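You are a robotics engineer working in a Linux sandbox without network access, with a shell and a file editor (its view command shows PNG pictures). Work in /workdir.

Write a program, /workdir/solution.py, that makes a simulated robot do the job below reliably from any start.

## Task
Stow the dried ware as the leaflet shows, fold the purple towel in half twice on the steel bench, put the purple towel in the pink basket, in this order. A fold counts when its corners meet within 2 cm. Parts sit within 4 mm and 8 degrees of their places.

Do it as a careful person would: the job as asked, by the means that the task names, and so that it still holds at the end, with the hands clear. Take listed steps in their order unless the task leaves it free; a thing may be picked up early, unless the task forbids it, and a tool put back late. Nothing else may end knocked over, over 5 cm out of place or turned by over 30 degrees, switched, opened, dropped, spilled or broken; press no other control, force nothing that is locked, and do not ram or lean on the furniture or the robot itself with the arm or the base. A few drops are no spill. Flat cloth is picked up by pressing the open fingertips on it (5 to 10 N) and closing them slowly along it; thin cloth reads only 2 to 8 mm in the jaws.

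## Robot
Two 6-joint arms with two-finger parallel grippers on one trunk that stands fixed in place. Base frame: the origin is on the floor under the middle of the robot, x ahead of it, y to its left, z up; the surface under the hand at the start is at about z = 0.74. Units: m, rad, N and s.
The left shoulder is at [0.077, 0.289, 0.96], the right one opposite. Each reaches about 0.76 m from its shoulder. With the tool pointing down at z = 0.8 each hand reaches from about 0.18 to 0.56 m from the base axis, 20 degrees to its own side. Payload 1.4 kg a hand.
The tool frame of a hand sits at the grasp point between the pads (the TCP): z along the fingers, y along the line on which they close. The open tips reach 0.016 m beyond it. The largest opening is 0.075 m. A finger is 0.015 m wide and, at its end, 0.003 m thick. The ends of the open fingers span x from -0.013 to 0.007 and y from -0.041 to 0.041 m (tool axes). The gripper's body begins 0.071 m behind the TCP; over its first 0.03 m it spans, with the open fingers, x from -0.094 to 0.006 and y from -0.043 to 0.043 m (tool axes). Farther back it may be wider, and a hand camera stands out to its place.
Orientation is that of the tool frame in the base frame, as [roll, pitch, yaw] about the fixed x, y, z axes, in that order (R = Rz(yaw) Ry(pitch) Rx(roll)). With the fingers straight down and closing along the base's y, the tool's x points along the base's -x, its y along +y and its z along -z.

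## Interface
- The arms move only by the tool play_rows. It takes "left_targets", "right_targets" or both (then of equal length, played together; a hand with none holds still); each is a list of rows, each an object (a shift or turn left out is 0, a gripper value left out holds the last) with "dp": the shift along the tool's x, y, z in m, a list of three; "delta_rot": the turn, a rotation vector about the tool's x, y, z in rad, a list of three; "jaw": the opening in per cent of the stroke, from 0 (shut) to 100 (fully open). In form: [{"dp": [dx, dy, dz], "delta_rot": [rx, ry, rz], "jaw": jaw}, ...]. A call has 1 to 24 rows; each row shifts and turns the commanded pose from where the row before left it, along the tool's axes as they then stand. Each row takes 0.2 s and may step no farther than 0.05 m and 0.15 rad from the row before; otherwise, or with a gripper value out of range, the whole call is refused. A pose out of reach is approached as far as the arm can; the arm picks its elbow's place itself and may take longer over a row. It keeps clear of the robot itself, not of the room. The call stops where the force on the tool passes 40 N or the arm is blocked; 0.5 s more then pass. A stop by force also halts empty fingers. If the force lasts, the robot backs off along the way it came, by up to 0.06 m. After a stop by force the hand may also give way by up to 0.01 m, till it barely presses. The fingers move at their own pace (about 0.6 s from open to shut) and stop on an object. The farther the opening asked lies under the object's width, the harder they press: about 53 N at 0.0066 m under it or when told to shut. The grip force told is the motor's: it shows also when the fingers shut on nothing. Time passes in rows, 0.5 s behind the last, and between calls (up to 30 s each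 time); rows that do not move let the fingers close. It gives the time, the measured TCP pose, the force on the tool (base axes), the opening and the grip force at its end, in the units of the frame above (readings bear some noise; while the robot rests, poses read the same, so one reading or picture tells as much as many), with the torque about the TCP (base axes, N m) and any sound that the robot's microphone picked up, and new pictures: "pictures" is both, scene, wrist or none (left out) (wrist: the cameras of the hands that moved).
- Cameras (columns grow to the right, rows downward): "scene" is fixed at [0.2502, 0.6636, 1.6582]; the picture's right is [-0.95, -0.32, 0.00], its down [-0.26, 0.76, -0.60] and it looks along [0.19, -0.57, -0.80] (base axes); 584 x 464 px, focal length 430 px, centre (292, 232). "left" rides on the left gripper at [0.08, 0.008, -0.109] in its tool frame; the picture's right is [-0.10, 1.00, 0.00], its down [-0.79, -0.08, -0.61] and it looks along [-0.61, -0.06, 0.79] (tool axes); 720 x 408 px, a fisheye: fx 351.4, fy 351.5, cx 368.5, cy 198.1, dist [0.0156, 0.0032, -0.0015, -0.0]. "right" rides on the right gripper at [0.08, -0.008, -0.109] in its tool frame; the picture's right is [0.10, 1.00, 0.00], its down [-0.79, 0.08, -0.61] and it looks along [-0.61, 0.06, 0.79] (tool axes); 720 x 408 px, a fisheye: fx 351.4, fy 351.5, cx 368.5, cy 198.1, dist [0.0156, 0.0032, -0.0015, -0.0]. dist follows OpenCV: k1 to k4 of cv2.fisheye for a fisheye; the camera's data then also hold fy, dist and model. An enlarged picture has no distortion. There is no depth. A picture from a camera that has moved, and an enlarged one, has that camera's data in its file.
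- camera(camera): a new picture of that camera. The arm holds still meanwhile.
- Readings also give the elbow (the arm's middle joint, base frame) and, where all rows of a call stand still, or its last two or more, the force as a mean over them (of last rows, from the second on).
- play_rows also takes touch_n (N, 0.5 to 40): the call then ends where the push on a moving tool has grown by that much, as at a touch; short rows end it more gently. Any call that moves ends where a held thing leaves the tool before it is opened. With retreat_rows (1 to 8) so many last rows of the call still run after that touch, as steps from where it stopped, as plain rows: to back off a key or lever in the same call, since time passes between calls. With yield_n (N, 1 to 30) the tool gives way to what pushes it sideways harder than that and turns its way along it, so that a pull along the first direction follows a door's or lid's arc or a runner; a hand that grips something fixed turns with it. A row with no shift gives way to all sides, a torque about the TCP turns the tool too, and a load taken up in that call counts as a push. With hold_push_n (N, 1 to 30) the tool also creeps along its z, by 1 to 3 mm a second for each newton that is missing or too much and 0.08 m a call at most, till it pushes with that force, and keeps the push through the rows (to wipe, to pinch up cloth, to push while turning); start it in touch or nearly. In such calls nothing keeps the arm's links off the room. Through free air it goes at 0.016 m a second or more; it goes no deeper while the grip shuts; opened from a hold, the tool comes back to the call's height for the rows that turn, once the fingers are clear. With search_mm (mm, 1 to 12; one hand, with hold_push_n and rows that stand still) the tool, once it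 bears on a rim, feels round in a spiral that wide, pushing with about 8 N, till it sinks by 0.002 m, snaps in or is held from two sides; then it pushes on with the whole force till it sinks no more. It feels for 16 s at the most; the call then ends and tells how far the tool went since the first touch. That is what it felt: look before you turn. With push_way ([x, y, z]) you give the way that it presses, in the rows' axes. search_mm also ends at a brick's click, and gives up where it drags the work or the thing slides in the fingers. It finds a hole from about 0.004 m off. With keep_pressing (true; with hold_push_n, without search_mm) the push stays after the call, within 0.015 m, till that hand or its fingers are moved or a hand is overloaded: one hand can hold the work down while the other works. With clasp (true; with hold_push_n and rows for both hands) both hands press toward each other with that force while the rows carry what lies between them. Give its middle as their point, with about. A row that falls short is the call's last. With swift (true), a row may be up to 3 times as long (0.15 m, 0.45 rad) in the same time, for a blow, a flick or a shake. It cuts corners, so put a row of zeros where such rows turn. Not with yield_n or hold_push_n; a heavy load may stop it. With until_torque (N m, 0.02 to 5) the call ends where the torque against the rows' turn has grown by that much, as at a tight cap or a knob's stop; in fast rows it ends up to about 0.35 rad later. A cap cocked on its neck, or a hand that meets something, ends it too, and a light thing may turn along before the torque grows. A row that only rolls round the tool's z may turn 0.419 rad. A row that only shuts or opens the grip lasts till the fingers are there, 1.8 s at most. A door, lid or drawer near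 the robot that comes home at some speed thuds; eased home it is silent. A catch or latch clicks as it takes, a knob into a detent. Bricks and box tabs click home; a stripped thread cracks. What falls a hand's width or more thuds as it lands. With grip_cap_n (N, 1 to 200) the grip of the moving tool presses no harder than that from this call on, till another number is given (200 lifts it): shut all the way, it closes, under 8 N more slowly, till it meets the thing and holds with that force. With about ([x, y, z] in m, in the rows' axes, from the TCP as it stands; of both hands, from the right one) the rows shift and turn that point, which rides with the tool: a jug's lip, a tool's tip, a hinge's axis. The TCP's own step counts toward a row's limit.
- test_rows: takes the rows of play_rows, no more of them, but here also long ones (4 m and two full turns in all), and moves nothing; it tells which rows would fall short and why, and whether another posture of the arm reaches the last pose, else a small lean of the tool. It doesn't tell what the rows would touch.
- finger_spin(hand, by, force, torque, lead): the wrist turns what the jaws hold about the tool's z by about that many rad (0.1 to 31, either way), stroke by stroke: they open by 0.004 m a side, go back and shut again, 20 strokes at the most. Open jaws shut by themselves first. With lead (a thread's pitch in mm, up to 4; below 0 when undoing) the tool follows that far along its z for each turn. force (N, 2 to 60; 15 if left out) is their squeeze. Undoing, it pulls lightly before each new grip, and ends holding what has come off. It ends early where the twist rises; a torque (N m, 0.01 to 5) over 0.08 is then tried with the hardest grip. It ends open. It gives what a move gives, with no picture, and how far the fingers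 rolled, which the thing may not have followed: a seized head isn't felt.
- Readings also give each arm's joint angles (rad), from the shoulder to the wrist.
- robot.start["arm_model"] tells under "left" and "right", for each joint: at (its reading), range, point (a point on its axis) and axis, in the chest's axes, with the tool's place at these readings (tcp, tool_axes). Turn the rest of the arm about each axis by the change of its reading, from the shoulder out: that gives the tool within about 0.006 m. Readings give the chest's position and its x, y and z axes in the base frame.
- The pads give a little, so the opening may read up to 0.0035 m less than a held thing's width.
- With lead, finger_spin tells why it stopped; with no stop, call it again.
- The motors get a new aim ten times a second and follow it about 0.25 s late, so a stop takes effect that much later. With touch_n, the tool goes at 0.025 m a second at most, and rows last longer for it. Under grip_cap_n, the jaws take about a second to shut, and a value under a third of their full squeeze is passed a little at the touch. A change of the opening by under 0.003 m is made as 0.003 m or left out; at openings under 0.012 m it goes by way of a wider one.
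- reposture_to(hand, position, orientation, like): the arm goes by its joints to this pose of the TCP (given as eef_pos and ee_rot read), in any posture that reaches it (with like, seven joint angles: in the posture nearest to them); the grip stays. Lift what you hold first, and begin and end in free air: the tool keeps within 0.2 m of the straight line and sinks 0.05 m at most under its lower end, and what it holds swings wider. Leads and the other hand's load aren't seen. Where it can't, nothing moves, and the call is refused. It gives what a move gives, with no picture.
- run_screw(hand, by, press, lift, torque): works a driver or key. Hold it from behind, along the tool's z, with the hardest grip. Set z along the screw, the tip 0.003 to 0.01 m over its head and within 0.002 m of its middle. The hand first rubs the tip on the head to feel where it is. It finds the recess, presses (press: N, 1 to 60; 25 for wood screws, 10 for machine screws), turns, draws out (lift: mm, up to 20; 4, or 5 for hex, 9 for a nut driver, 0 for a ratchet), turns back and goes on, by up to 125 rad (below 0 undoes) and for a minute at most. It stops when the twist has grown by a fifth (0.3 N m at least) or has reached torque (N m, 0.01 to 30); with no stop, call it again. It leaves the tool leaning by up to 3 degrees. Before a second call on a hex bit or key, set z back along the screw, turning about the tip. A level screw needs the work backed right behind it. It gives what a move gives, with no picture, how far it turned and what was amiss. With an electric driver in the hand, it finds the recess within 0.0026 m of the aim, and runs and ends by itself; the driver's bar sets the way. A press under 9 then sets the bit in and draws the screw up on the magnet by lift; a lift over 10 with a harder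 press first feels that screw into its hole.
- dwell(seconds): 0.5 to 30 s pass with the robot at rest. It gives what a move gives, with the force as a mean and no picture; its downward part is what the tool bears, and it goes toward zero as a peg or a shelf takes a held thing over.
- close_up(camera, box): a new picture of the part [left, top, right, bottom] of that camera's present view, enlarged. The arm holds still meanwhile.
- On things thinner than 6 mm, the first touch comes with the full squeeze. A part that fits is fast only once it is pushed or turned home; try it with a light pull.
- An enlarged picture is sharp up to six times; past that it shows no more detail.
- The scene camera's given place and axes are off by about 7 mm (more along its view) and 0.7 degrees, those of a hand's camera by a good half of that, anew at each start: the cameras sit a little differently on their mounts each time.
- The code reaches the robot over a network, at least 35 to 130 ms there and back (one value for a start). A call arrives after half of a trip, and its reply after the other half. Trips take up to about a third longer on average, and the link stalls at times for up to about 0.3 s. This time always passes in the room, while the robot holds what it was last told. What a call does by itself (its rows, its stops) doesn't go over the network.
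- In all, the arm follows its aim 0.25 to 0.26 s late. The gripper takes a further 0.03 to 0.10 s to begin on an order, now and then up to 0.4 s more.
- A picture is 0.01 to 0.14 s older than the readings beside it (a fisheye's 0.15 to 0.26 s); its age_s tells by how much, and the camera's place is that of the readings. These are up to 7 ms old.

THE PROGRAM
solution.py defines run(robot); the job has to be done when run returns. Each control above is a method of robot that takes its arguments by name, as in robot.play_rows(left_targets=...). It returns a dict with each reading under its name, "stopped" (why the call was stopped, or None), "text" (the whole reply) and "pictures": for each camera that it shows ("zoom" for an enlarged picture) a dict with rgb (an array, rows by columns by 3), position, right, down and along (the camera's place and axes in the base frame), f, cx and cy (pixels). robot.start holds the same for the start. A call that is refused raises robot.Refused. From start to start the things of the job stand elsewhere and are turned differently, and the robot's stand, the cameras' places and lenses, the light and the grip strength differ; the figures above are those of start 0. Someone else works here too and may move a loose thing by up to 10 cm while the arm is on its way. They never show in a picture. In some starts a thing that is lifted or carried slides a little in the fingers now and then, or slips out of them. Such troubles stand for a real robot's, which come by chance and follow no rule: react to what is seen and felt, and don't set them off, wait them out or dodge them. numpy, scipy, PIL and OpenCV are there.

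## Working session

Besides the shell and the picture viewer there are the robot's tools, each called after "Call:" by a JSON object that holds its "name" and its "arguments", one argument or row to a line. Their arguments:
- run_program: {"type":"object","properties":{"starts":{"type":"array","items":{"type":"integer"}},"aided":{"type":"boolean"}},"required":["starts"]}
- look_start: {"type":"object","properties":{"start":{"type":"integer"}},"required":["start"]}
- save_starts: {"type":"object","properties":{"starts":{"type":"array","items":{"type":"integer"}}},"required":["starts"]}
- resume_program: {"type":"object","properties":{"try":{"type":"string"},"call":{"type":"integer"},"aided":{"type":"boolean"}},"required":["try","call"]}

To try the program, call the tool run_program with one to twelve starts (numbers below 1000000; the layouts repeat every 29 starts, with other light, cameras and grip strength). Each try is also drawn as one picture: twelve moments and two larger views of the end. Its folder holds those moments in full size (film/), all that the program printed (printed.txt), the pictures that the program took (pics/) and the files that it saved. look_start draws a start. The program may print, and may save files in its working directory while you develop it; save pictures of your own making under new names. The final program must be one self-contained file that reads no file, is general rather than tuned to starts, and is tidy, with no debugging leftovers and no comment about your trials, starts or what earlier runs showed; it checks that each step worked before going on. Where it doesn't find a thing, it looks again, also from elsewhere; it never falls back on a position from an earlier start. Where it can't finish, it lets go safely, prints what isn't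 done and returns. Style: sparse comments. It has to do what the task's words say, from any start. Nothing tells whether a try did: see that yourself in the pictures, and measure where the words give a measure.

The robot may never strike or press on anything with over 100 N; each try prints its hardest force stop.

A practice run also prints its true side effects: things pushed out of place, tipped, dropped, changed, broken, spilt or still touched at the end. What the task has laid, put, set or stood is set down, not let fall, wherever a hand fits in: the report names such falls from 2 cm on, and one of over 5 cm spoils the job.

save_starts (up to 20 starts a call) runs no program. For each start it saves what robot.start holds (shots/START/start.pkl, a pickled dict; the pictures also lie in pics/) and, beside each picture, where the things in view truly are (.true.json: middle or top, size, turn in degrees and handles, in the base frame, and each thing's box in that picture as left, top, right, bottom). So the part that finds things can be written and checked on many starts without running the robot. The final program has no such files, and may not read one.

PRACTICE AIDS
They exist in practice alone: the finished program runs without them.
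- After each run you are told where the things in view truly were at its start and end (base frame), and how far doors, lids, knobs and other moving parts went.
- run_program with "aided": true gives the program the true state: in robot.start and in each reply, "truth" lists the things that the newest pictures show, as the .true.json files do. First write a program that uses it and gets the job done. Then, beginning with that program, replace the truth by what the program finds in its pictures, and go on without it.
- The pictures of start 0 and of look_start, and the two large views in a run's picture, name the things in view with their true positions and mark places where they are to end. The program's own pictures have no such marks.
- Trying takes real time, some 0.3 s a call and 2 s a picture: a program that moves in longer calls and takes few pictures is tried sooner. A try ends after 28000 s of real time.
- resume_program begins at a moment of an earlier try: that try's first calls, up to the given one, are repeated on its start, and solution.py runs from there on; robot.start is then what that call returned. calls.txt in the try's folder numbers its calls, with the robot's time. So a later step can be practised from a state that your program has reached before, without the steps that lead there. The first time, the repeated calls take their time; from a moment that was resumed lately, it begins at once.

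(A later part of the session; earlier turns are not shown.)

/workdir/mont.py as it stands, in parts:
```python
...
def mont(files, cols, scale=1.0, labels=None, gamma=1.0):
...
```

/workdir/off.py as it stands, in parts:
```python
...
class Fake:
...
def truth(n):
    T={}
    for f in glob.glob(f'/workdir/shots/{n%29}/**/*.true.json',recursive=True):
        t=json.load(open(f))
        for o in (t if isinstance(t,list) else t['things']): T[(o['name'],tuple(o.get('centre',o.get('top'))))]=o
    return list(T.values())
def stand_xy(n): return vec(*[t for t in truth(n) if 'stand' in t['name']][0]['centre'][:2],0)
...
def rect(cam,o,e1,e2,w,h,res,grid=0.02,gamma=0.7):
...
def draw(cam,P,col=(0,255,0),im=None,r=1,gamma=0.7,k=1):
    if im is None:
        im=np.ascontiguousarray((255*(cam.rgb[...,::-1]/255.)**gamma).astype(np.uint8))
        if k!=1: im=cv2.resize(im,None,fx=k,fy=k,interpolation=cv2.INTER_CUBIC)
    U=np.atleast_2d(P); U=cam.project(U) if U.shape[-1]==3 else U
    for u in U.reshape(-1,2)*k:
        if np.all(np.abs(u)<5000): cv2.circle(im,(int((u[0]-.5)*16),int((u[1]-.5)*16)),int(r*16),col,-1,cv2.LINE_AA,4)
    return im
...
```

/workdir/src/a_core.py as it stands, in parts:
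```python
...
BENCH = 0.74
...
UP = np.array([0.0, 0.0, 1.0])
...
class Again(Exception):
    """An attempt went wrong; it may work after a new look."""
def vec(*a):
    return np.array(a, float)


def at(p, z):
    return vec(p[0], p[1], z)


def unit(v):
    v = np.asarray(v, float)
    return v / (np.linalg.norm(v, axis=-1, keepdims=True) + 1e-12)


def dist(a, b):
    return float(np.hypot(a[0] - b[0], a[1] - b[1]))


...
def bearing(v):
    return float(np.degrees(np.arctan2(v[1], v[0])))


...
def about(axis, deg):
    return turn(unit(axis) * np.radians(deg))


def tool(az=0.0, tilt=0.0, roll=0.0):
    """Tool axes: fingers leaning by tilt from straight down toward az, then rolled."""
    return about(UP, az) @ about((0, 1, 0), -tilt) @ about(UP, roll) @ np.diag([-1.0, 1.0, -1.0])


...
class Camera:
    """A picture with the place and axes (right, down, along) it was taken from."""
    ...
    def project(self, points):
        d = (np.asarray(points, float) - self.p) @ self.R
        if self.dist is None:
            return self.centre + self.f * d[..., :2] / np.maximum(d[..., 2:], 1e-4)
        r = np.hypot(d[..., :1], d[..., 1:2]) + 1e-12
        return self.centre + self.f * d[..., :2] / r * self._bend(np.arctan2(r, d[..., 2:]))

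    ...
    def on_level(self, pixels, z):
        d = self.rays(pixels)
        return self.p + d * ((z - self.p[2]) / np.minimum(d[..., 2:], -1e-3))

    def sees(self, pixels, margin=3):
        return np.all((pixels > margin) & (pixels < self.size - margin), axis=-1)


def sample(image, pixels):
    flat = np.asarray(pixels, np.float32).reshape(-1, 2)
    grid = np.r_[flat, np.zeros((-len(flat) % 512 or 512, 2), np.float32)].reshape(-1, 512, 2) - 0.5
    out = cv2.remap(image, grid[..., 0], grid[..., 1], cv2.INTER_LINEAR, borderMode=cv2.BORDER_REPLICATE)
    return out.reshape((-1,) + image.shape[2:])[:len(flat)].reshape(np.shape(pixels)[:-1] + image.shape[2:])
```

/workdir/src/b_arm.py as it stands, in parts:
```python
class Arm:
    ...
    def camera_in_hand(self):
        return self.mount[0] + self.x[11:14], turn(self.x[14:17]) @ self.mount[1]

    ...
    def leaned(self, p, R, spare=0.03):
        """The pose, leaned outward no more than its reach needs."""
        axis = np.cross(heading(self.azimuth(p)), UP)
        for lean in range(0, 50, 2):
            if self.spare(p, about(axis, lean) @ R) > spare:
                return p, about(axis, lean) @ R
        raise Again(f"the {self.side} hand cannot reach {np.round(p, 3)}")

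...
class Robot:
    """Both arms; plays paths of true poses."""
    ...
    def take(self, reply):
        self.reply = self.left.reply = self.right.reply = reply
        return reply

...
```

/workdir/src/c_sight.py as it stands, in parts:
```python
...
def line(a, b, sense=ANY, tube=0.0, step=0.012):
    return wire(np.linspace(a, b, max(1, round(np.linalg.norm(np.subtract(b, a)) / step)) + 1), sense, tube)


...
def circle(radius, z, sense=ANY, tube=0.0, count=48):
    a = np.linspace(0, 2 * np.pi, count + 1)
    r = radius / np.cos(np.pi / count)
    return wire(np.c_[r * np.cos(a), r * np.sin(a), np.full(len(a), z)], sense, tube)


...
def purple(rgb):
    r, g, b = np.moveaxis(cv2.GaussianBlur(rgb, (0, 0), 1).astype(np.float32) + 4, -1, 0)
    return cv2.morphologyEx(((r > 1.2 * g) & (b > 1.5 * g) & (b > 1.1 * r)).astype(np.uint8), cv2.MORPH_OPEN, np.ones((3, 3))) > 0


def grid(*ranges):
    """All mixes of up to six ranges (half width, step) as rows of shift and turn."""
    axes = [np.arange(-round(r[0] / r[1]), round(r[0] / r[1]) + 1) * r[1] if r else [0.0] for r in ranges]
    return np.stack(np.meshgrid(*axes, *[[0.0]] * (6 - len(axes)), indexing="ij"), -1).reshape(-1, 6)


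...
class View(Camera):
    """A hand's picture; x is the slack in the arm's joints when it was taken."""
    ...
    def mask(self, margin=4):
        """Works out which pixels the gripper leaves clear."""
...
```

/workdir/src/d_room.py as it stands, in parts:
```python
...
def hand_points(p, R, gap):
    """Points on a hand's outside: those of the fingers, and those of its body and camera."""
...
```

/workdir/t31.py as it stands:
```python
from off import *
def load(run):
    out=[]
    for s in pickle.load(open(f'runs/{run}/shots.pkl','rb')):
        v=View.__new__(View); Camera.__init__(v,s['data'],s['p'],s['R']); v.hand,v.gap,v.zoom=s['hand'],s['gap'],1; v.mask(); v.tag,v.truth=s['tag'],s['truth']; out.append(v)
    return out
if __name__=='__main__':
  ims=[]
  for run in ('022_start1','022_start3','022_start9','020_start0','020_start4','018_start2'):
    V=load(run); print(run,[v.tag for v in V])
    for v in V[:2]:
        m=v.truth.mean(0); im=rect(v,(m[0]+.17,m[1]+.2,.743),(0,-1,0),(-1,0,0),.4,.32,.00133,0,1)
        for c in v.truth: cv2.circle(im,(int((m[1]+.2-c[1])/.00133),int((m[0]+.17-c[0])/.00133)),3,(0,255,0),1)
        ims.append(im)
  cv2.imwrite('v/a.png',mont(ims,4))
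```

View /workdir/start0/pics/000_scene.png

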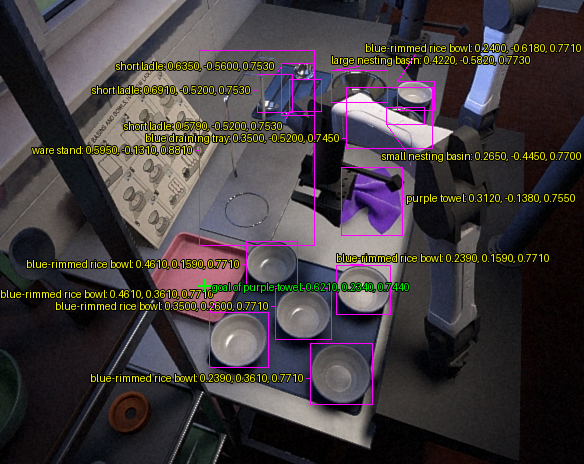

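```bash
cd /workdir; for r in 021_start0 021_start4 021_start1 022_start1 022_start3 022_start9 032_start6 028_start6; do echo "== $r"; cut -c1-170 runs/$r/log.txt | head -22; done; cat mont.py
```

```text
== 021_start0
variant 3 /workdir/runs/021_start0
  28.0 start 358 -175 1 | 330 -79 1 | 221 -43 2 | 263 -291 5 open 0.45 top 54 gap 74.9 74.9
   chose [(-95, 32, np.float64(0.5)), (-58, 12, np.float64(0.09))]
   pinched [0.0, 0.0027]
END the cloth is not in the fingers , 1.0]]
wall 94.38020324707031
== 021_start4
variant 2 /workdir/runs/021_start4
  28.2 start 361 -221 1 | 333 -125 1 | 224 -89 2 | 266 -337 5 open 0.45 top 54 gap 75.1 75.1
END there is no pinch for it , 1.0]]
wall 71.6983642578125
== 021_start1
variant 1 /workdir/runs/021_start1
  28.6 start 402 -125 1 | 374 -29 1 | 265 7 2 | 307 -241 5 open 0.45 top 54 gap 74.9 74.9
   chose [(-95, 12, np.float64(0.0)), (-58, 12, np.float64(0.0))]
   STOP play_rows stopped in row 2 (left hand): the held thing left the tool; the commanded pose is now the measured one
   pinched [0.0026, 0.0026]
   outward!
   can True
  49.3 hang 511 -178 34 | 455 55 59 | 516 81 285 | 513 -182 284 open 0.14 top 301 gap 2.3 2.6
END the right hand cannot reach [ 0.293 -0.169  0.871] , 1.0]]
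wall 100.5773389339447
== 022_start1
variant 0 /workdir/runs/022_start1
  28.2 start 402 -126 1 | 374 -30 1 | 265 6 2 | 307 -242 5 open 0.45 top 54 gap 74.9 74.9
   chose [(-95, 12, 0.0), (122, 12, 0.14)]
   pinched [0.0026, 0.0026]
   can True
  47.6 hang 502 -189 42 | 452 53 53 | 500 81 288 | 503 -184 289 open 0.14 top 302 gap 2.6 2.6
   can True
  52.8 laid 451 -192 2 | 432 83 3 | 282 84 109 | 279 -184 112 open 0.64 top 125 gap 2.6 2.6
   can True
  58.8 over 476 -190 2 | 430 84 3 | 407 76 7 | 420 -190 7 open 0.51 top 19 gap 2.6 2.6
  66.2 fold1 510 -179 2 | 424 84 3 | 425 77 13 | 504 -181 7 open 0.52 top 17 gap 74.9 74.6
   GAPS [ 1. -7. 10.] [-6. -2.  5.]
   chose [(18, 12, 0.0)]
   pinched [0.0026]
  80.7 pinched 488 -189 5 | 428 72 3 | 429 67 13 | 492 -188 35 open 0.47 top 41 gap 74.9 2.6
   can True
  86.1 over 396 16 39 | 434 76 3 | 437 70 9 | 421 34 36 open 0.23 top 39 gap 74.9 2.6
  93.5 fold2 430 108 11 | 436 81 2 | 440 76 7 | 419 123 2 open 0.29 top 25 gap 74.9 74.9
   GAPS [[-6.0, 27.0, 9.0], [0.0, 0.0, 0.0], [4.0, -5.0, 5.0], [-17.0, 42.0, 0.0]]
   chose [(18, 22, 0.0)]
   pinched [0.0046]
 107.8 pinched 426 91 37 | 432 94 4 | 433 85 24 | 424 103 1 open 0.24 top 50 gap 4.6 74.9
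== 022_start3
variant 2 /workdir/runs/022_start3
  29.0 start 417 -126 1 | 389 -30 1 | 280 5 2 | 322 -243 5 open 0.45 top 54 gap 74.9 74.9
   chose [(-95, 12, 0.0), (122, 12, 0.09)]
   STOP play_rows stopped in row 8 (left hand): the held thing left the tool; the commanded pose is now the measured one
   pinched [0.0029, 0.0026]
   can True
  54.5 hang 511 -190 44 | 474 61 52 | 524 84 288 | 519 -183 288 open 0.13 top 303 gap 2.9 2.6
   can True
  61.5 laid 472 -194 2 | 457 83 3 | 273 85 0 | 271 -184 3 open 0.79 top 26 gap 2.9 2.6
  67.8 spread 476 -192 2 | 455 84 3 | 203 75 1 | 204 -202 1 open 0.97 top 24 gap 74.9 74.9
wall 163.77530789375305
END there is no pinch for it , 1.0]]
wall 183.28017902374268
== 022_start9
variant 3 /workdir/runs/022_start9
  28.2 start 406 -178 1 | 378 -82 1 | 269 -47 2 | 311 -295 5 open 0.45 top 54 gap 75.2 75.2
   chose [(-95, 12, 0.0), (122, 2, 0.44)]
   pinched [0.002, 0.0028]
   can True
  47.6 hang 500 -186 41 | 462 62 68 | 507 75 289 | 510 -188 284 open 0.14 top 304 gap 2.0 2.8
   can True
  54.8 laid 458 -201 3 | 449 75 3 | 262 79 2 | 254 -186 4 open 0.79 top 24 gap 2.0 2.8
  66.3 spread 463 -199 3 | 451 76 3 | 206 75 5 | 192 -200 2 open 0.97 top 26 gap 74.4 75.2
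wall 161.36963391304016
   chose [(-3, -28, 1.33), (-3, -28, 1.58)]
   pinched [0.0012, 0.002]
  81.0 pinched 439 -207 3 | 448 68 3 | 185 66 18 | 191 -185 17 open 0.94 top 28 gap 1.2 2.0
   can True
  87.7 over 479 -202 4 | 449 64 3 | 423 54 9 | 423 -179 5 open 0.43 top 29 gap 1.2 1.6
  99.5 fold1 499 -191 3 | 465 79 3 | 455 73 35 | 436 -187 9 open 0.44 top 35 gap 74.8 75.2
   GAPS [-10.  -6.  32.] [-63.   4.   6.]
   chose [(2, 12, 0.0)]
   STOP play_rows stopped in row 7 (right hand): the held thing left the tool; the commanded pose is now the measured one
   pinched [0.0024]
 115.3 pinched 487 -206 2 | 452 68 3 | 442 62 34 | 429 -199 44 open 0.42 top 46 gap 74.8 2.4
   can True
== 032_start6
  69.9 start 455 -187 2 | 438 87 3 | 435 78 15 | 448 -188 10 open 0.51 top 20 gap 74.9 74.6
   down [-0.7 -1.2  2. ]
  83.8 shut 457 -178 2 | 442 85 7 | 452 64 19 | 450 -180 10 open 0.50 top 25 gap 74.9 3.6
[0.4308 0.0649 0.74  ] [0.4165 0.086  0.743 ] [ 0.43   -0.1441  0.74  ]
  87.3 up 457 -178 2 | 443 -28 97 | 453 -53 103 | 450 -180 10 open 0.35 top 115 gap 74.9 3.4
  89.8 3/4 457 -178 2 | 441 -116 71 | 451 -141 69 | 450 -180 10 open 0.27 top 86 gap 74.9 3.4
  92.8 laid 460 -175 2 | 442 -132 30 | 453 -157 25 | 454 -177 6 open 0.26 top 51 gap 74.9 3.4
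[[18, -43, -28], [11, -25, -5], [12, -45, -24]]
  94.4 open 459 -178 2 | 449 -161 42 | 445 -170 35 | 454 -180 7 open 0.27 top 42 gap 74.9 40.6
  97.9 free 459 -178 2 | 454 -175 19 | 448 -181 9 | 454 -180 6 open 0.27 top 29 gap 74.9 40.6
[[5, -3, -17], [-6, -6, -10], [0, -5, -13]]
== 028_start6
 104.1 start 429 71 14 | 441 94 3 | 442 86 14 | 426 83 13 open 0.28 top 40 gap 74.9 74.6
[[-12, -23, 11], [1, -8, 11], [-15, -11, 10]]
-- 90 25 8 [0.3934 0.0095 0.74  ]
   z 0.008072122906823798
 114.6 pressed 430 72 14 | 441 94 3 | 442 86 14 | 426 84 14 open 0.28 top 28 gap 74.9 74.6
 119.8 shut 414 69 10 | 419 93 5 | 424 84 12 | 409 82 11 open 0.19 top 47 gap 74.9 9.6
[[-5, -24, 5], [5, -9, 7], [-10, -11, 6]]
 122.7 up 406 65 91 | 388 83 56 | 398 80 65 | 406 76 91 open 0.14 top 136 gap 74.9 9.1
[[18, -18, 35], [10, -3, 9], [18, -7, 35]]
 133.4 free 438 75 12 | 452 92 3 | 449 88 12 | 433 88 12 open 0.28 top 27 gap 74.9 74.9
[[-14, -17, 9], [-3, -4, 9], [-19, -4, 9]]
-- 0 25 8 [0.3982 0.0115 0.74  ]
   z 0.0076718135948929955
 142.9 pressed 439 75 13 | 452 92 3 | 449 89 12 | 433 88 13 open 0.28 top 28 gap 74.9 74.9
 152.4 shut 442 59 10 | 458 75 3 | 455 74 6 | 435 68 9 open 0.19 top 44 gap 74.9 9.4
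[[-16, -16, 7], [-3, -1, 3], [-23, -7, 6]]
 155.3 up 445 47 83 | 460 32 21 | 460 47 58 | 442 46 63 open 0.12 top 128 gap 74.9 9.1
[[-15, 15, 62], [0, 15, 37], [-18, 14, 42]]
 163.7 free 443 76 24 | 464 83 3 | 461 80 6 | 436 89 18 open 0.20 top 51 gap 74.9 74.9
[[-21, -7, 21], [-3, -3, 3], [-28, 6, 15]]
-- 90 25 5 [0.4017 0.0392 0.74  ]
   z 0.013671265021736878
import sys, cv2, numpy as np
def mont(files, cols, scale=1.0, labels=None, gamma=1.0):
    ims=[]
    for i,f in enumerate(files):
        im=cv2.imread(f) if isinstance(f,str) else f.copy()
        if gamma!=1: im=(255*(im/255.)**gamma).astype(np.uint8)
        if scale!=1: im=cv2.resize(im,None,fx=scale,fy=scale,interpolation=cv2.INTER_AREA if scale<1 else cv2.INTER_CUBIC)
        lab=labels[i] if labels else (f[-30:] if isinstance(f,str) else str(i))
        cv2.putText(im,lab,(3,14),0,0.45,(0,255,255),1)
        ims.append(im)
    h=max(i.shape[0] for i in ims); w=max(i.shape[1] for i in ims)
    rows=(len(ims)+cols-1)//cols
    out=np.zeros((rows*h,cols*w,3),np.uint8)
    for k,i in enumerate(ims): out[k//cols*h:k//cols*h+i.shape[0],k%cols*w:k%cols*w+i.shape[1]]=i
    return out
if __name__=='__main__':
    cv2.imwrite(sys.argv[1],mont(sys.argv[4:],int(sys.argv[2]),float(sys.argv[3])))
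```

```bash
cd /workdir; cat > t32.py <<'E'
from t31 import *
import glob
ims=[]
for run in sorted(os.path.basename(os.path.dirname(f)) for f in glob.glob('runs/*/shots.pkl')):
    V=load(run); print(run,[v.tag for v in V])
for run,i in (('022_start1',0),('022_start3',1),('022_start9',0),('020_start0',1),('020_start4',0),('018_start2',1),('022_start6',3),('022_start6',4),('022_start6',7)):
    v=load(run)[i]; im=v.rgb[...,::-1].copy(); m=purple(v.rgb)
    cs,_=cv2.findContours(m.astype(np.uint8),cv2.RETR_LIST,cv2.CHAIN_APPROX_NONE); cv2.drawContours(im,cs,-1,(0,255,0),1)
    cs,_=cv2.findContours((v.room>0).astype(np.uint8),cv2.RETR_LIST,cv2.CHAIN_APPROX_NONE); cv2.drawContours(im,cs,-1,(0,0,255),1)
    ims.append(im); print(run,np.median(v.rgb[m],0),np.percentile(v.rgb[m],3,0))
cv2.imwrite('v/a.png',mont(ims,3,.75))
E
python3 t32.py
```

```text
Traceback (most recent call last):
  File "/workdir/t32.py", line 5, in <module>
    V=load(run); print(run,[v.tag for v in V])
  File "/workdir/t31.py", line 5, in load
    v=View.__new__(View); Camera.__init__(v,s['data'],s['p'],s['R']); v.hand,v.gap,v.zoom=s['hand'],s['gap'],1; v.mask(); v.tag,v.truth=s['tag'],s['truth']; out.append(v)
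                                                      ~^^^^^
KeyError: 'p'
```

View /workdir/v/a.png

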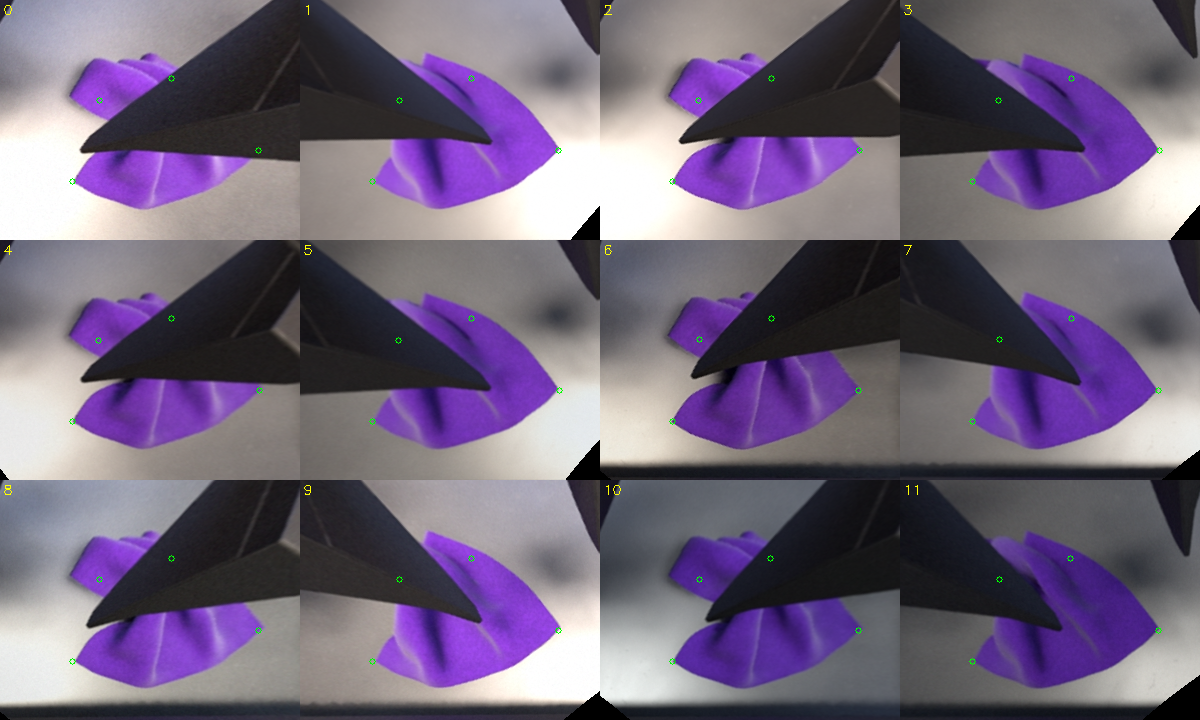

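```bash
cd /workdir; sed -i "s#^for run in sorted.*#for run in ():#" t32.py; python3 t32.py
```

```text
022_start1 [150.  71. 213.] [ 67.  41. 106.]
022_start3 [104.  49. 167.] [49. 24. 93.]
022_start9 [117.  54. 173.] [41. 25. 75.]
020_start0 [100.  47. 165.] [44. 23. 93.]
020_start4 [126.  61. 194.] [ 57.86  34.   102.  ]
018_start2 [ 73.  34. 132.] [40. 21. 82.]
022_start6 [107.  57. 166.] [32. 21. 57.]
022_start6 [143.  69. 207.] [38. 29. 49.]
022_start6 [123.  61. 186.] [49. 33. 72.]
```

View /workdir/v/a.png

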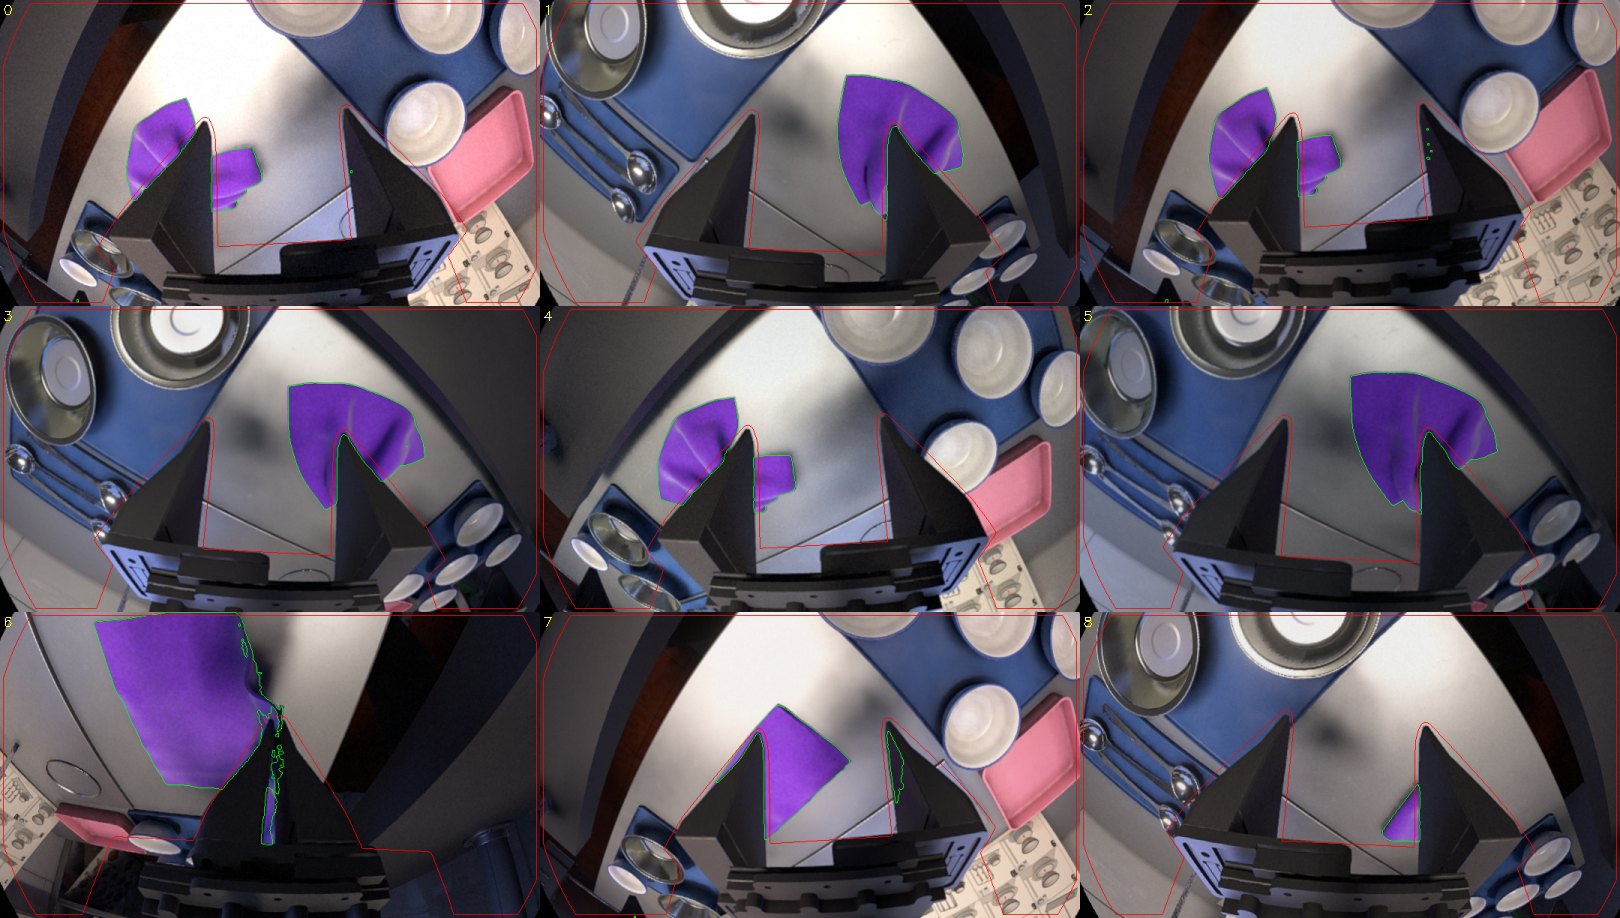

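```bash
cd /workdir; cp src/g_towel.py old_g_towel.py; cat > src/g_shape.py <<'E'


SIDE = 0.275
AHEAD, ASIDE = vec(1, 0, 0), vec(0, 1, 0)


def pink(rgb):
    r, g, b = np.moveaxis(cv2.GaussianBlur(rgb, (0, 0), 1).astype(np.float32) + 4, -1, 0)
    return cv2.morphologyEx(((r > 1.35 * g) & (r > 1.1 * b) & (b > 0.95 * g) & (r > 45)).astype(np.uint8), cv2.MORPH_OPEN, np.ones((3, 3))) > 0


def straight(points):
    """The middle of some points, the direction from the first to the last, and how far they stray from that line."""
    middle = points.mean(0)
    way = np.linalg.svd(points - middle, full_matrices=False)[2][0]
    return middle, way * np.sign(way @ (points[-1] - points[0])), np.abs(np.cross(points - middle, way)[:, 2]).max()


def crossing(a, way_a, b, way_b):
    return a + way_a * np.cross(b - a, way_b)[2] / (np.cross(way_a, way_b)[2] + 1e-12)


class Corner:
    """A corner of an outline, with the edges that leave it clockwise and anticlockwise."""

    def __init__(self, shape, index):
        (a, self.back, stray_a), (b, self.forth, stray_b) = (
            straight(shape.outline.take(index + s * np.arange(5, 29), 0, mode="wrap")) for s in (-1, 1))
        self.index, self.p = index, crossing(a, self.back, b, self.forth)
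        self.angle = np.degrees(np.arccos(np.clip(self.back @ self.forth, -1, 1)))
        self.blunt = np.linalg.norm(shape.outline - self.p, axis=1).min()
        self.stray = max(stray_a, stray_b)
        self.raised = (np.linalg.norm(shape.disputed - self.p, axis=1) < 0.025).sum() * Shape.CELL ** 2 / 0.05
        self.doubt = abs(self.angle - 90) / 40 + (self.blunt + self.stray + self.raised) / 0.012


class Shape:
    """The patch of a colour on a level: what some pictures show in that colour, and none in another."""

    CELL, HALF = 0.001, 300

    def __init__(self, views, around, colour=purple, z=BENCH + 0.003):
        self.origin = at(around, z) - self.HALF * self.CELL * vec(1, 1, 0)
        cells = self.places(np.dstack(np.indices((2 * self.HALF,) * 2)))
        yes, no = np.zeros((2, *cells.shape[:2]), bool)
        for view in views:
            u = view.project(cells)
            seen = view.sees(u) & (sample(view.room, u) > 0)
            coloured = sample(colour(view.rgb).astype(np.float32), u) > 0.5
            yes, no = yes | (seen & coloured), no | (seen & ~coloured)
        patch = cv2.morphologyEx((yes & ~no).astype(np.uint8), cv2.MORPH_CLOSE, np.ones((3, 3)))
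        outline = max(cv2.findContours(patch, cv2.RETR_EXTERNAL, cv2.CHAIN_APPROX_NONE)[0], key=cv2.contourArea, default=None)
        self.area = 0.0 if outline is None else cv2.contourArea(outline) * self.CELL ** 2
        if self.area < 0.001:
            raise Again("it is not in view")
        filled = cv2.drawContours(np.zeros_like(patch), [outline], 0, 1, -1)
        self.middle = self.places(np.argwhere(filled).mean(0))
        self.disputed = self.places(np.argwhere(yes & no & (filled == 0)))
        outline = ndimage.gaussian_filter1d(outline[:, 0, ::-1].astype(float), 1.5, axis=0, mode="wrap")
        length = np.r_[0, np.linalg.norm(np.diff(outline, axis=0), axis=1).cumsum()]
        outline = np.c_[[np.interp(np.arange(0, length[-1]), length, v) for v in outline.T]].T
        self.sure = ndimage.maximum_filter(no, 5)[tuple(outline.round().astype(int).T)]
        self.outline = self.places(outline)

    def places(self, cells):
        return self.origin + self.CELL * cells @ np.eye(3)[:2]

    def corners(self):
        """The outline's outward corners, anticlockwise."""
        before, after = (unit(np.roll(self.outline, 22 * s, 0) - np.roll(self.outline, 3 * s, 0)) for s in (1, -1))
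        bend = np.arctan2(np.cross(after, before)[:, 2], -(before * after).sum(1))
        peaks = (bend > 0.8) & (bend == ndimage.maximum_filter1d(bend, 31, mode="wrap"))
        peaks &= ndimage.minimum_filter1d(self.sure, 45, mode="wrap")
        return [Corner(self, i) for i in np.flatnonzero(peaks)]

    def box(self):
        """The middle, axes and sides (the longer first) of the least rectangle around it."""
        middle, sides, angle = cv2.minAreaRect(self.outline[:, :2].astype(np.float32))
        return at(middle, BENCH), about(UP, angle + 90 * (sides[0] < sides[1])), np.sort(sides)[::-1]
E
cat > t32.py <<'E'
from t31 import *
def picture(sh,V,truth=None,w=.4,res=.001):
    m=sh.middle; o=(m[0]+w/2,m[1]+w/2,.743)
    im=np.mean([rect(v,o,(0,-1,0),(-1,0,0),w,w,res,0,1) for v in V],0).astype(np.uint8)
    px=lambda c:(int((o[1]-c[1])/res),int((o[0]-c[0])/res))
    for p,s in zip(sh.outline,sh.sure): cv2.circle(im,px(p),0,(0,255,0) if s else (0,0,255),1)
    for c in truth if truth is not None else (): cv2.circle(im,px(c),3,(255,255,255),1)
    for c in sh.corners():
        cv2.line(im,px(c.p),px(c.p+.03*c.forth),(0,255,255)); cv2.line(im,px(c.p),px(c.p+.03*c.back),(255,255,0)); cv2.putText(im,'%.1f'%c.doubt,px(c.p),0,.45,(0,0,0),2); cv2.putText(im,'%.1f'%c.doubt,px(c.p),0,.45,(0,255,255))
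    return im
def tell(sh,truth):
    for c in sh.corners():
        k=np.linalg.norm((truth-c.p)[:,:2],axis=1).argmin(); print('   i%d'%c.index,'ABCD'[k],((c.p-truth[k])[:2]*1e3).round(),'ang %.0f blunt %.1f stray %.1f raised %.1f doubt %.2f'%(c.angle,c.blunt*1e3,c.stray*1e3,c.raised*1e3,c.doubt),round(bearing(c.back)),round(bearing(c.forth)))
if __name__=='__main__':
  ims=[]
  for run,i in (('022_start1',0),('022_start3',0),('022_start9',0),('020_start0',0),('022_start6',2),('022_start6',4),('022_start6',6),('022_start3',2)):
    V=load(run)[i:i+2]; t0=time.time(); sh=Shape(V,V[0].truth.mean(0)); print(run,V[0].tag,len(sh.outline),sh.box()[2],time.time()-t0); tell(sh,V[0].truth)
    ims.append(picture(sh,V,V[0].truth))
  cv2.imwrite('v/a.png',mont(ims,4))
E
python3 t32.py
```

```text
022_start1 start 1019 [0.2441 0.201 ] 0.14245939254760742
   i173 D [ 1. -0.] ang 98 blunt 2.0 stray 0.5 raised 0.1 doubt 0.42 133 35
   i442 B [58.  6.] ang 103 blunt 4.2 stray 1.3 raised 0.2 doubt 0.81 -113 144
   i502 B [ 5. 40.] ang 96 blunt 2.3 stray 0.3 raised 0.0 doubt 0.36 -32 -128
   i918 C [ 1. -2.] ang 88 blunt 2.0 stray 0.3 raised 0.8 doubt 0.32 -34 -122
022_start3 start 967 [0.2439 0.1997] 0.10762643814086914
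   i174 D [0. 2.] ang 99 blunt 1.9 stray 0.4 raised 2.6 doubt 0.63 136 37
   i449 B [52. 13.] ang 114 blunt 2.4 stray 1.0 raised 2.0 doubt 1.04 -96 150
   i500 B [ 5. 42.] ang 93 blunt 2.5 stray 0.4 raised 0.0 doubt 0.32 -33 -126
   i867 C [-0.  0.] ang 87 blunt 2.3 stray 0.3 raised 1.3 doubt 0.40 -34 -121
022_start9 start 998 [0.2437 0.2003] 0.11392521858215332
   i175 D [2. 2.] ang 101 blunt 1.2 stray 0.4 raised 1.6 doubt 0.54 136 35
   i446 B [54. 10.] ang 112 blunt 2.5 stray 0.9 raised 0.8 doubt 0.90 -100 148
   i501 B [ 5. 41.] ang 95 blunt 2.7 stray 0.5 raised 0.0 doubt 0.38 -32 -127
   i898 C [ 1. -1.] ang 88 blunt 2.3 stray 0.3 raised 0.8 doubt 0.32 -34 -122
020_start0 start 975 [0.2442 0.2031] 0.11055660247802734
   i168 D [-0.  3.] ang 98 blunt 1.5 stray 0.5 raised 3.6 doubt 0.67 134 36
   i433 B [58.  8.] ang 113 blunt 2.7 stray 0.8 raised 0.0 doubt 0.85 -103 144
   i496 B [ 5. 43.] ang 92 blunt 3.1 stray 0.5 raised 0.0 doubt 0.35 -33 -125
   i868 C [0. 0.] ang 89 blunt 1.5 stray 0.4 raised 1.1 doubt 0.28 -33 -122
022_start6 held 951 [0.2763 0.1851] 0.10642480850219727
   i267 A [-2. -0.] ang 87 blunt 0.6 stray 0.7 raised 0.9 doubt 0.27 178 91
   i542 B [ 0. -1.] ang 94 blunt 2.2 stray 0.4 raised 2.0 doubt 0.48 -85 -179
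   i711 C [  0. -27.] ang 123 blunt 0.9 stray 2.9 raised 0.0 doubt 1.13 54 -68
   i775 C [ -3. -36.] ang 11 blunt 1.5 stray 2.7 raised 0.0 doubt 2.32 -75 -87
022_start6 fold1 922 [0.2801 0.1405] 0.10817837715148926
   i5 C [-128.  -67.] ang 4 blunt 0.2 stray 1.0 raised 0.0 doubt 2.24 91 87
   i326 D [-131.   -8.] ang 87 blunt 1.7 stray 0.7 raised 0.0 doubt 0.28 90 3
   i463 A [-0. -1.] ang 93 blunt 1.2 stray 0.4 raised 0.0 doubt 0.21 -175 92
   i737 B [ 1. -2.] ang 100 blunt 1.6 stray 0.7 raised 0.0 doubt 0.44 -84 176
   i867 C [-128.    0.] ang 96 blunt 2.5 stray 0.5 raised 0.0 doubt 0.41 6 -90
022_start6 fold2 537 [0.144  0.1375] 0.10856795310974121
   i268 A [  53. -106.] ang 84 blunt 1.6 stray 0.3 raised 14.2 doubt 1.50 -159 117
   i400 B [ 1. -1.] ang 99 blunt 2.5 stray 1.0 raised 0.0 doubt 0.50 -73 -171
022_start3 spread 1075 [0.2772 0.2768] 0.10414505004882812
   i141 D [1. 0.] ang 91 blunt 2.1 stray 0.4 raised 1.8 doubt 0.39 96 5
   i413 A [-0.  0.] ang 88 blunt 2.6 stray 0.5 raised 0.0 doubt 0.32 -180 92
   i688 B [ 0. -1.] ang 97 blunt 1.5 stray 0.3 raised 0.0 doubt 0.32 -83 -180
   i945 C [ 1. -4.] ang 79 blunt 0.9 stray 0.7 raised 6.7 doubt 0.96 -20 -99
```

View /workdir/v/a.png

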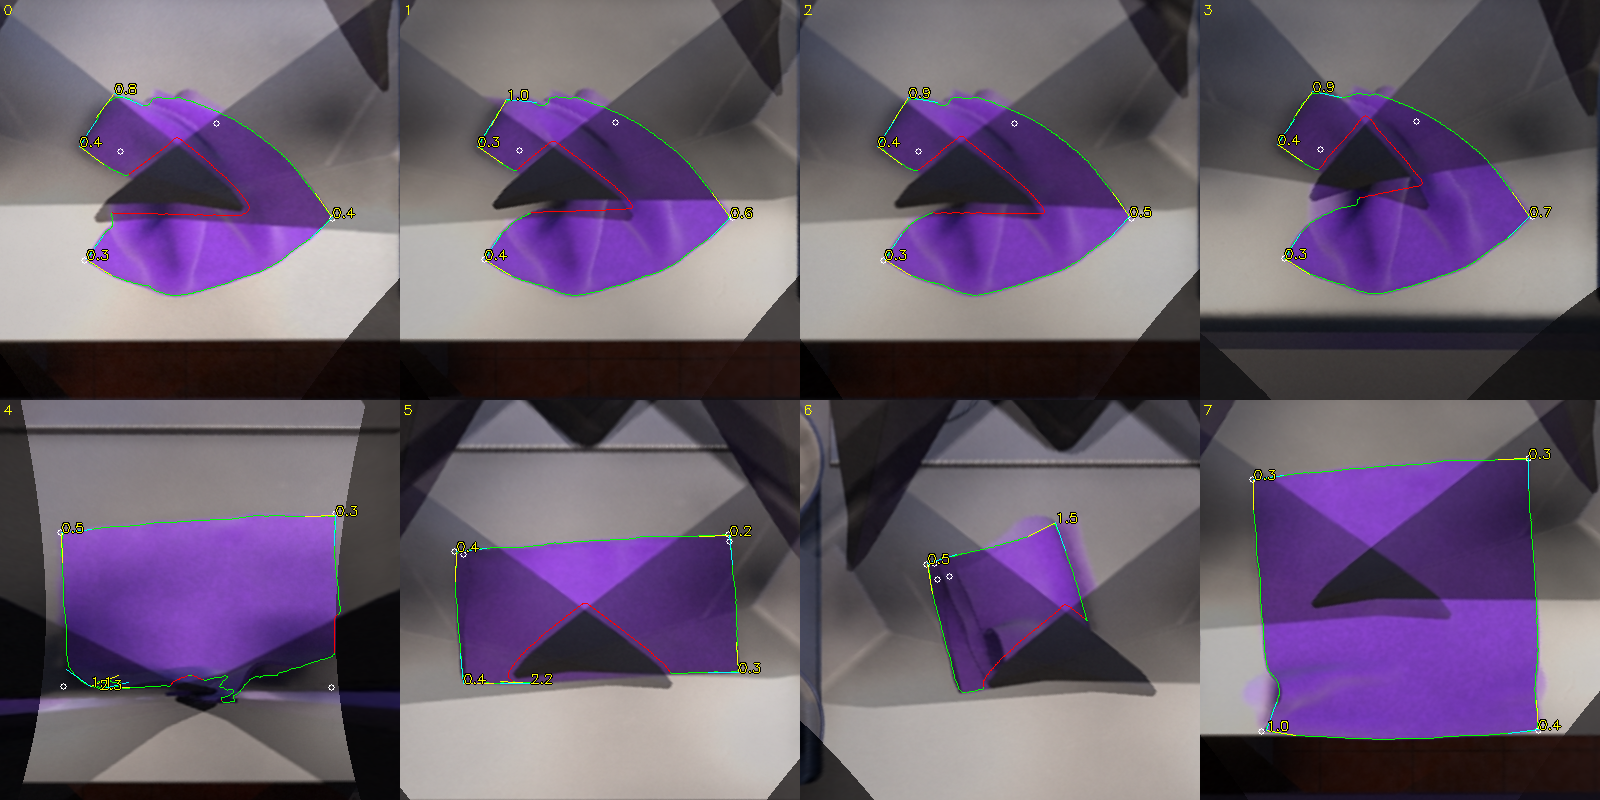

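```bash
cd /workdir; cat > t33.py <<'E'
from off import *
b=Robot(Fake(0)); st=b.reply
def fake(arm,p,R,gap=0):
    v=View.__new__(View); mp,mR=arm.camera_in_hand(); Camera.__init__(v,st['pictures'][arm.side],p+R@mp,R@mR); v.hand,v.gap,v.zoom=(p,R),gap,1
    if (arm,gap) not in C: v.mask(); C[arm,gap]=v.room
    v.room=C[arm,gap]; return v
C={}
def trunk_gap(p, R): return hand_points(p, R, 0.03)[1][:, 0].min() - 0.185
out=[]
G=grid((.13,.02),(.16,.02))[:,:3]
for dx,lat,f,t,z in product((-.08,-.05,-.02,.01,.04),(.14,.17,.2,.23),(0,15,30,45,60),(-15,-8,0,8),(.9,.93,.96)):
    res=[]
    try:
      for m in ((.295,-.19),(.345,-.04),(.38,-.09),(.33,-.1)):
        S=[]
        for a in b.arms:
            p,R=a.leaned(vec(m[0]+dx,m[1]+lat*a.sign,z),tool(-f*a.sign,t),.1)
            if trunk_gap(p,R)<0 and abs(p[1])<.3: raise Again()
            v=fake(a,p,R); u=v.project(G+at(m,.743)); S.append(v.sees(u)&(sample(v.room,u)>0))
        res.append(((S[0]|S[1]).mean(),(S[0]&S[1]).mean()))
    except Again: continue
    res=np.array(res); out.append((res[:,0].min(),res[:,1].mean(),dx,lat,f,t,z))
out.sort(key=lambda o:-(3*o[0]+o[1]))
for o in out[:25]: print(np.round(o,2))
E
python3 t33.py
```

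```text
[ 1.    0.98  0.04  0.23 45.    8.    0.93]
[ 1.    0.98  0.04  0.23 45.    8.    0.96]
[  1.     0.98  -0.02   0.23   0.   -15.     0.93]
[  1.     0.97  -0.02   0.23   0.   -15.     0.9 ]
[  1.     0.97   0.04   0.23  30.   -15.     0.96]
[ 1.    0.96  0.04  0.23 30.    0.    0.93]
[ 1.    0.96  0.04  0.23 45.    8.    0.9 ]
[ 1.    0.96  0.04  0.23 30.   -8.    0.96]
[  1.     0.96  -0.02   0.23   0.   -15.     0.96]
[ 1.    0.96  0.04  0.23 45.    0.    0.96]
[ 1.    0.96 -0.02  0.23  0.   -8.    0.96]
[ 1.    0.96  0.04  0.23 30.   -8.    0.93]
[ 1.    0.95 -0.02  0.23  0.   -8.    0.93]
[ 1.    0.95  0.01  0.23 15.   -8.    0.9 ]
[ 1.    0.95  0.01  0.23 30.    0.    0.96]
[ 1.    0.95  0.01  0.23 45.    8.    0.96]
[ 1.    0.95  0.04  0.23 30.    0.    0.9 ]
[ 1.    0.95  0.01  0.23 15.   -8.    0.93]
[  1.     0.95   0.01   0.23  15.   -15.     0.93]
[  1.     0.95   0.01   0.23  15.   -15.     0.96]
[ 1.    0.95  0.01  0.23 15.   -8.    0.96]
[ 1.    0.95  0.04  0.2  45.    0.    0.96]
[ 1.    0.95 -0.02  0.23 15.   -8.    0.96]
[ 1.    0.95  0.01  0.23 30.    8.    0.96]
[ 1.    0.95  0.04  0.23 30.    0.    0.96]
```

```bash
cd /workdir; cat > t34.py <<'E'
from off import *
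ims=[]
for n in range(29):
    st=Fake(n).start; cam=Camera(st['pictures']['scene']); T=truth(n); S=stand_xy(n); row=[]
    im=draw(cam,np.zeros((0,2)))
    for col,name,c in ((pink,'basket',(0,255,0)),(purple,'towel',(0,255,255))):
        m=col(cam.rgb); cv2.drawContours(im,cv2.findContours(m.astype(np.uint8),cv2.RETR_LIST,cv2.CHAIN_APPROX_NONE)[0],-1,c,1)
        k,lab,stats,cen=cv2.connectedComponentsWithStats(m.astype(np.uint8)); o=np.argsort(-stats[1:,4])[:3]+1
        t=[t for t in T if name in t['name']][0]; t=vec(*t.get('centre',t.get('top')))
        row.append([(int(stats[i,4]),int(dist(cam.on_level(cen[i],.76),t)*1e3)) for i in o])
    print(n,*row); ims.append(im)
cv2.imwrite('v/a.png',mont(ims[:24:2],4,.68))
E
python3 t34.py
```

```text
0 [(6120, 20), (917, 1525), (487, 1714)] [(2320, 22), (113, 133), (6, 894)]
1 [(270, 140), (222, 47)] [(3581, 34)]
2 [(5156, 19), (146, 1183), (131, 1284)] [(1856, 52)]
3 [(3879, 10), (14, 1582)] [(646, 95), (184, 83), (87, 58)]
4 [(7155, 25)] [(5214, 9)]
5 [(3835, 14), (96, 1479), (33, 1029)] [(1975, 69), (15, 699)]
6 [(2355, 24)] [(3485, 58)]
7 [(5287, 5), (25, 1402), (24, 1251)] [(2472, 53)]
8 [(5481, 8), (4786, 945), (99, 862)] [(3549, 52)]
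9 [(6588, 6), (6318, 1488), (1690, 1218)] [(1333, 65), (364, 97), (71, 92)]
10 [(3248, 33), (1890, 1188), (368, 1272)] [(1336, 64), (145, 69), (129, 87)]
11 [(4093, 21), (119, 1582), (24, 953)] [(1642, 77), (138, 66)]
12 [(2409, 29), (29, 635)] [(897, 86), (705, 42)]
13 [(2731, 28), (260, 532)] [(2529, 86)]
14 [(1940, 48)] [(2821, 68), (15, 1647)]
15 [(5580, 21), (1770, 2241), (546, 2109)] [(2529, 13), (18, 1247)]
16 [(7037, 27)] [(4628, 31)]
17 [(7083, 7), (4239, 1579), (444, 1236)] [(2011, 49), (59, 97), (52, 135)]
18 [(3975, 25), (244, 401), (9, 628)] [(1750, 86), (15, 41)]
19 [(5669, 31), (386, 724)] [(4552, 58)]
20 [(5347, 7), (433, 800), (349, 862)] [(2683, 52)]Traceback (most recent call last):
  File "/workdir/t34.py", line 9, in <module>
    t=[t for t in T if name in t['name']][0]; t=vec(*t.get('centre',t.get('top')))
      ~~~~~~~~~~~~~~~~~~~~~~~~~~~~~~~~~~~^^^
IndexError: list index out of range
```

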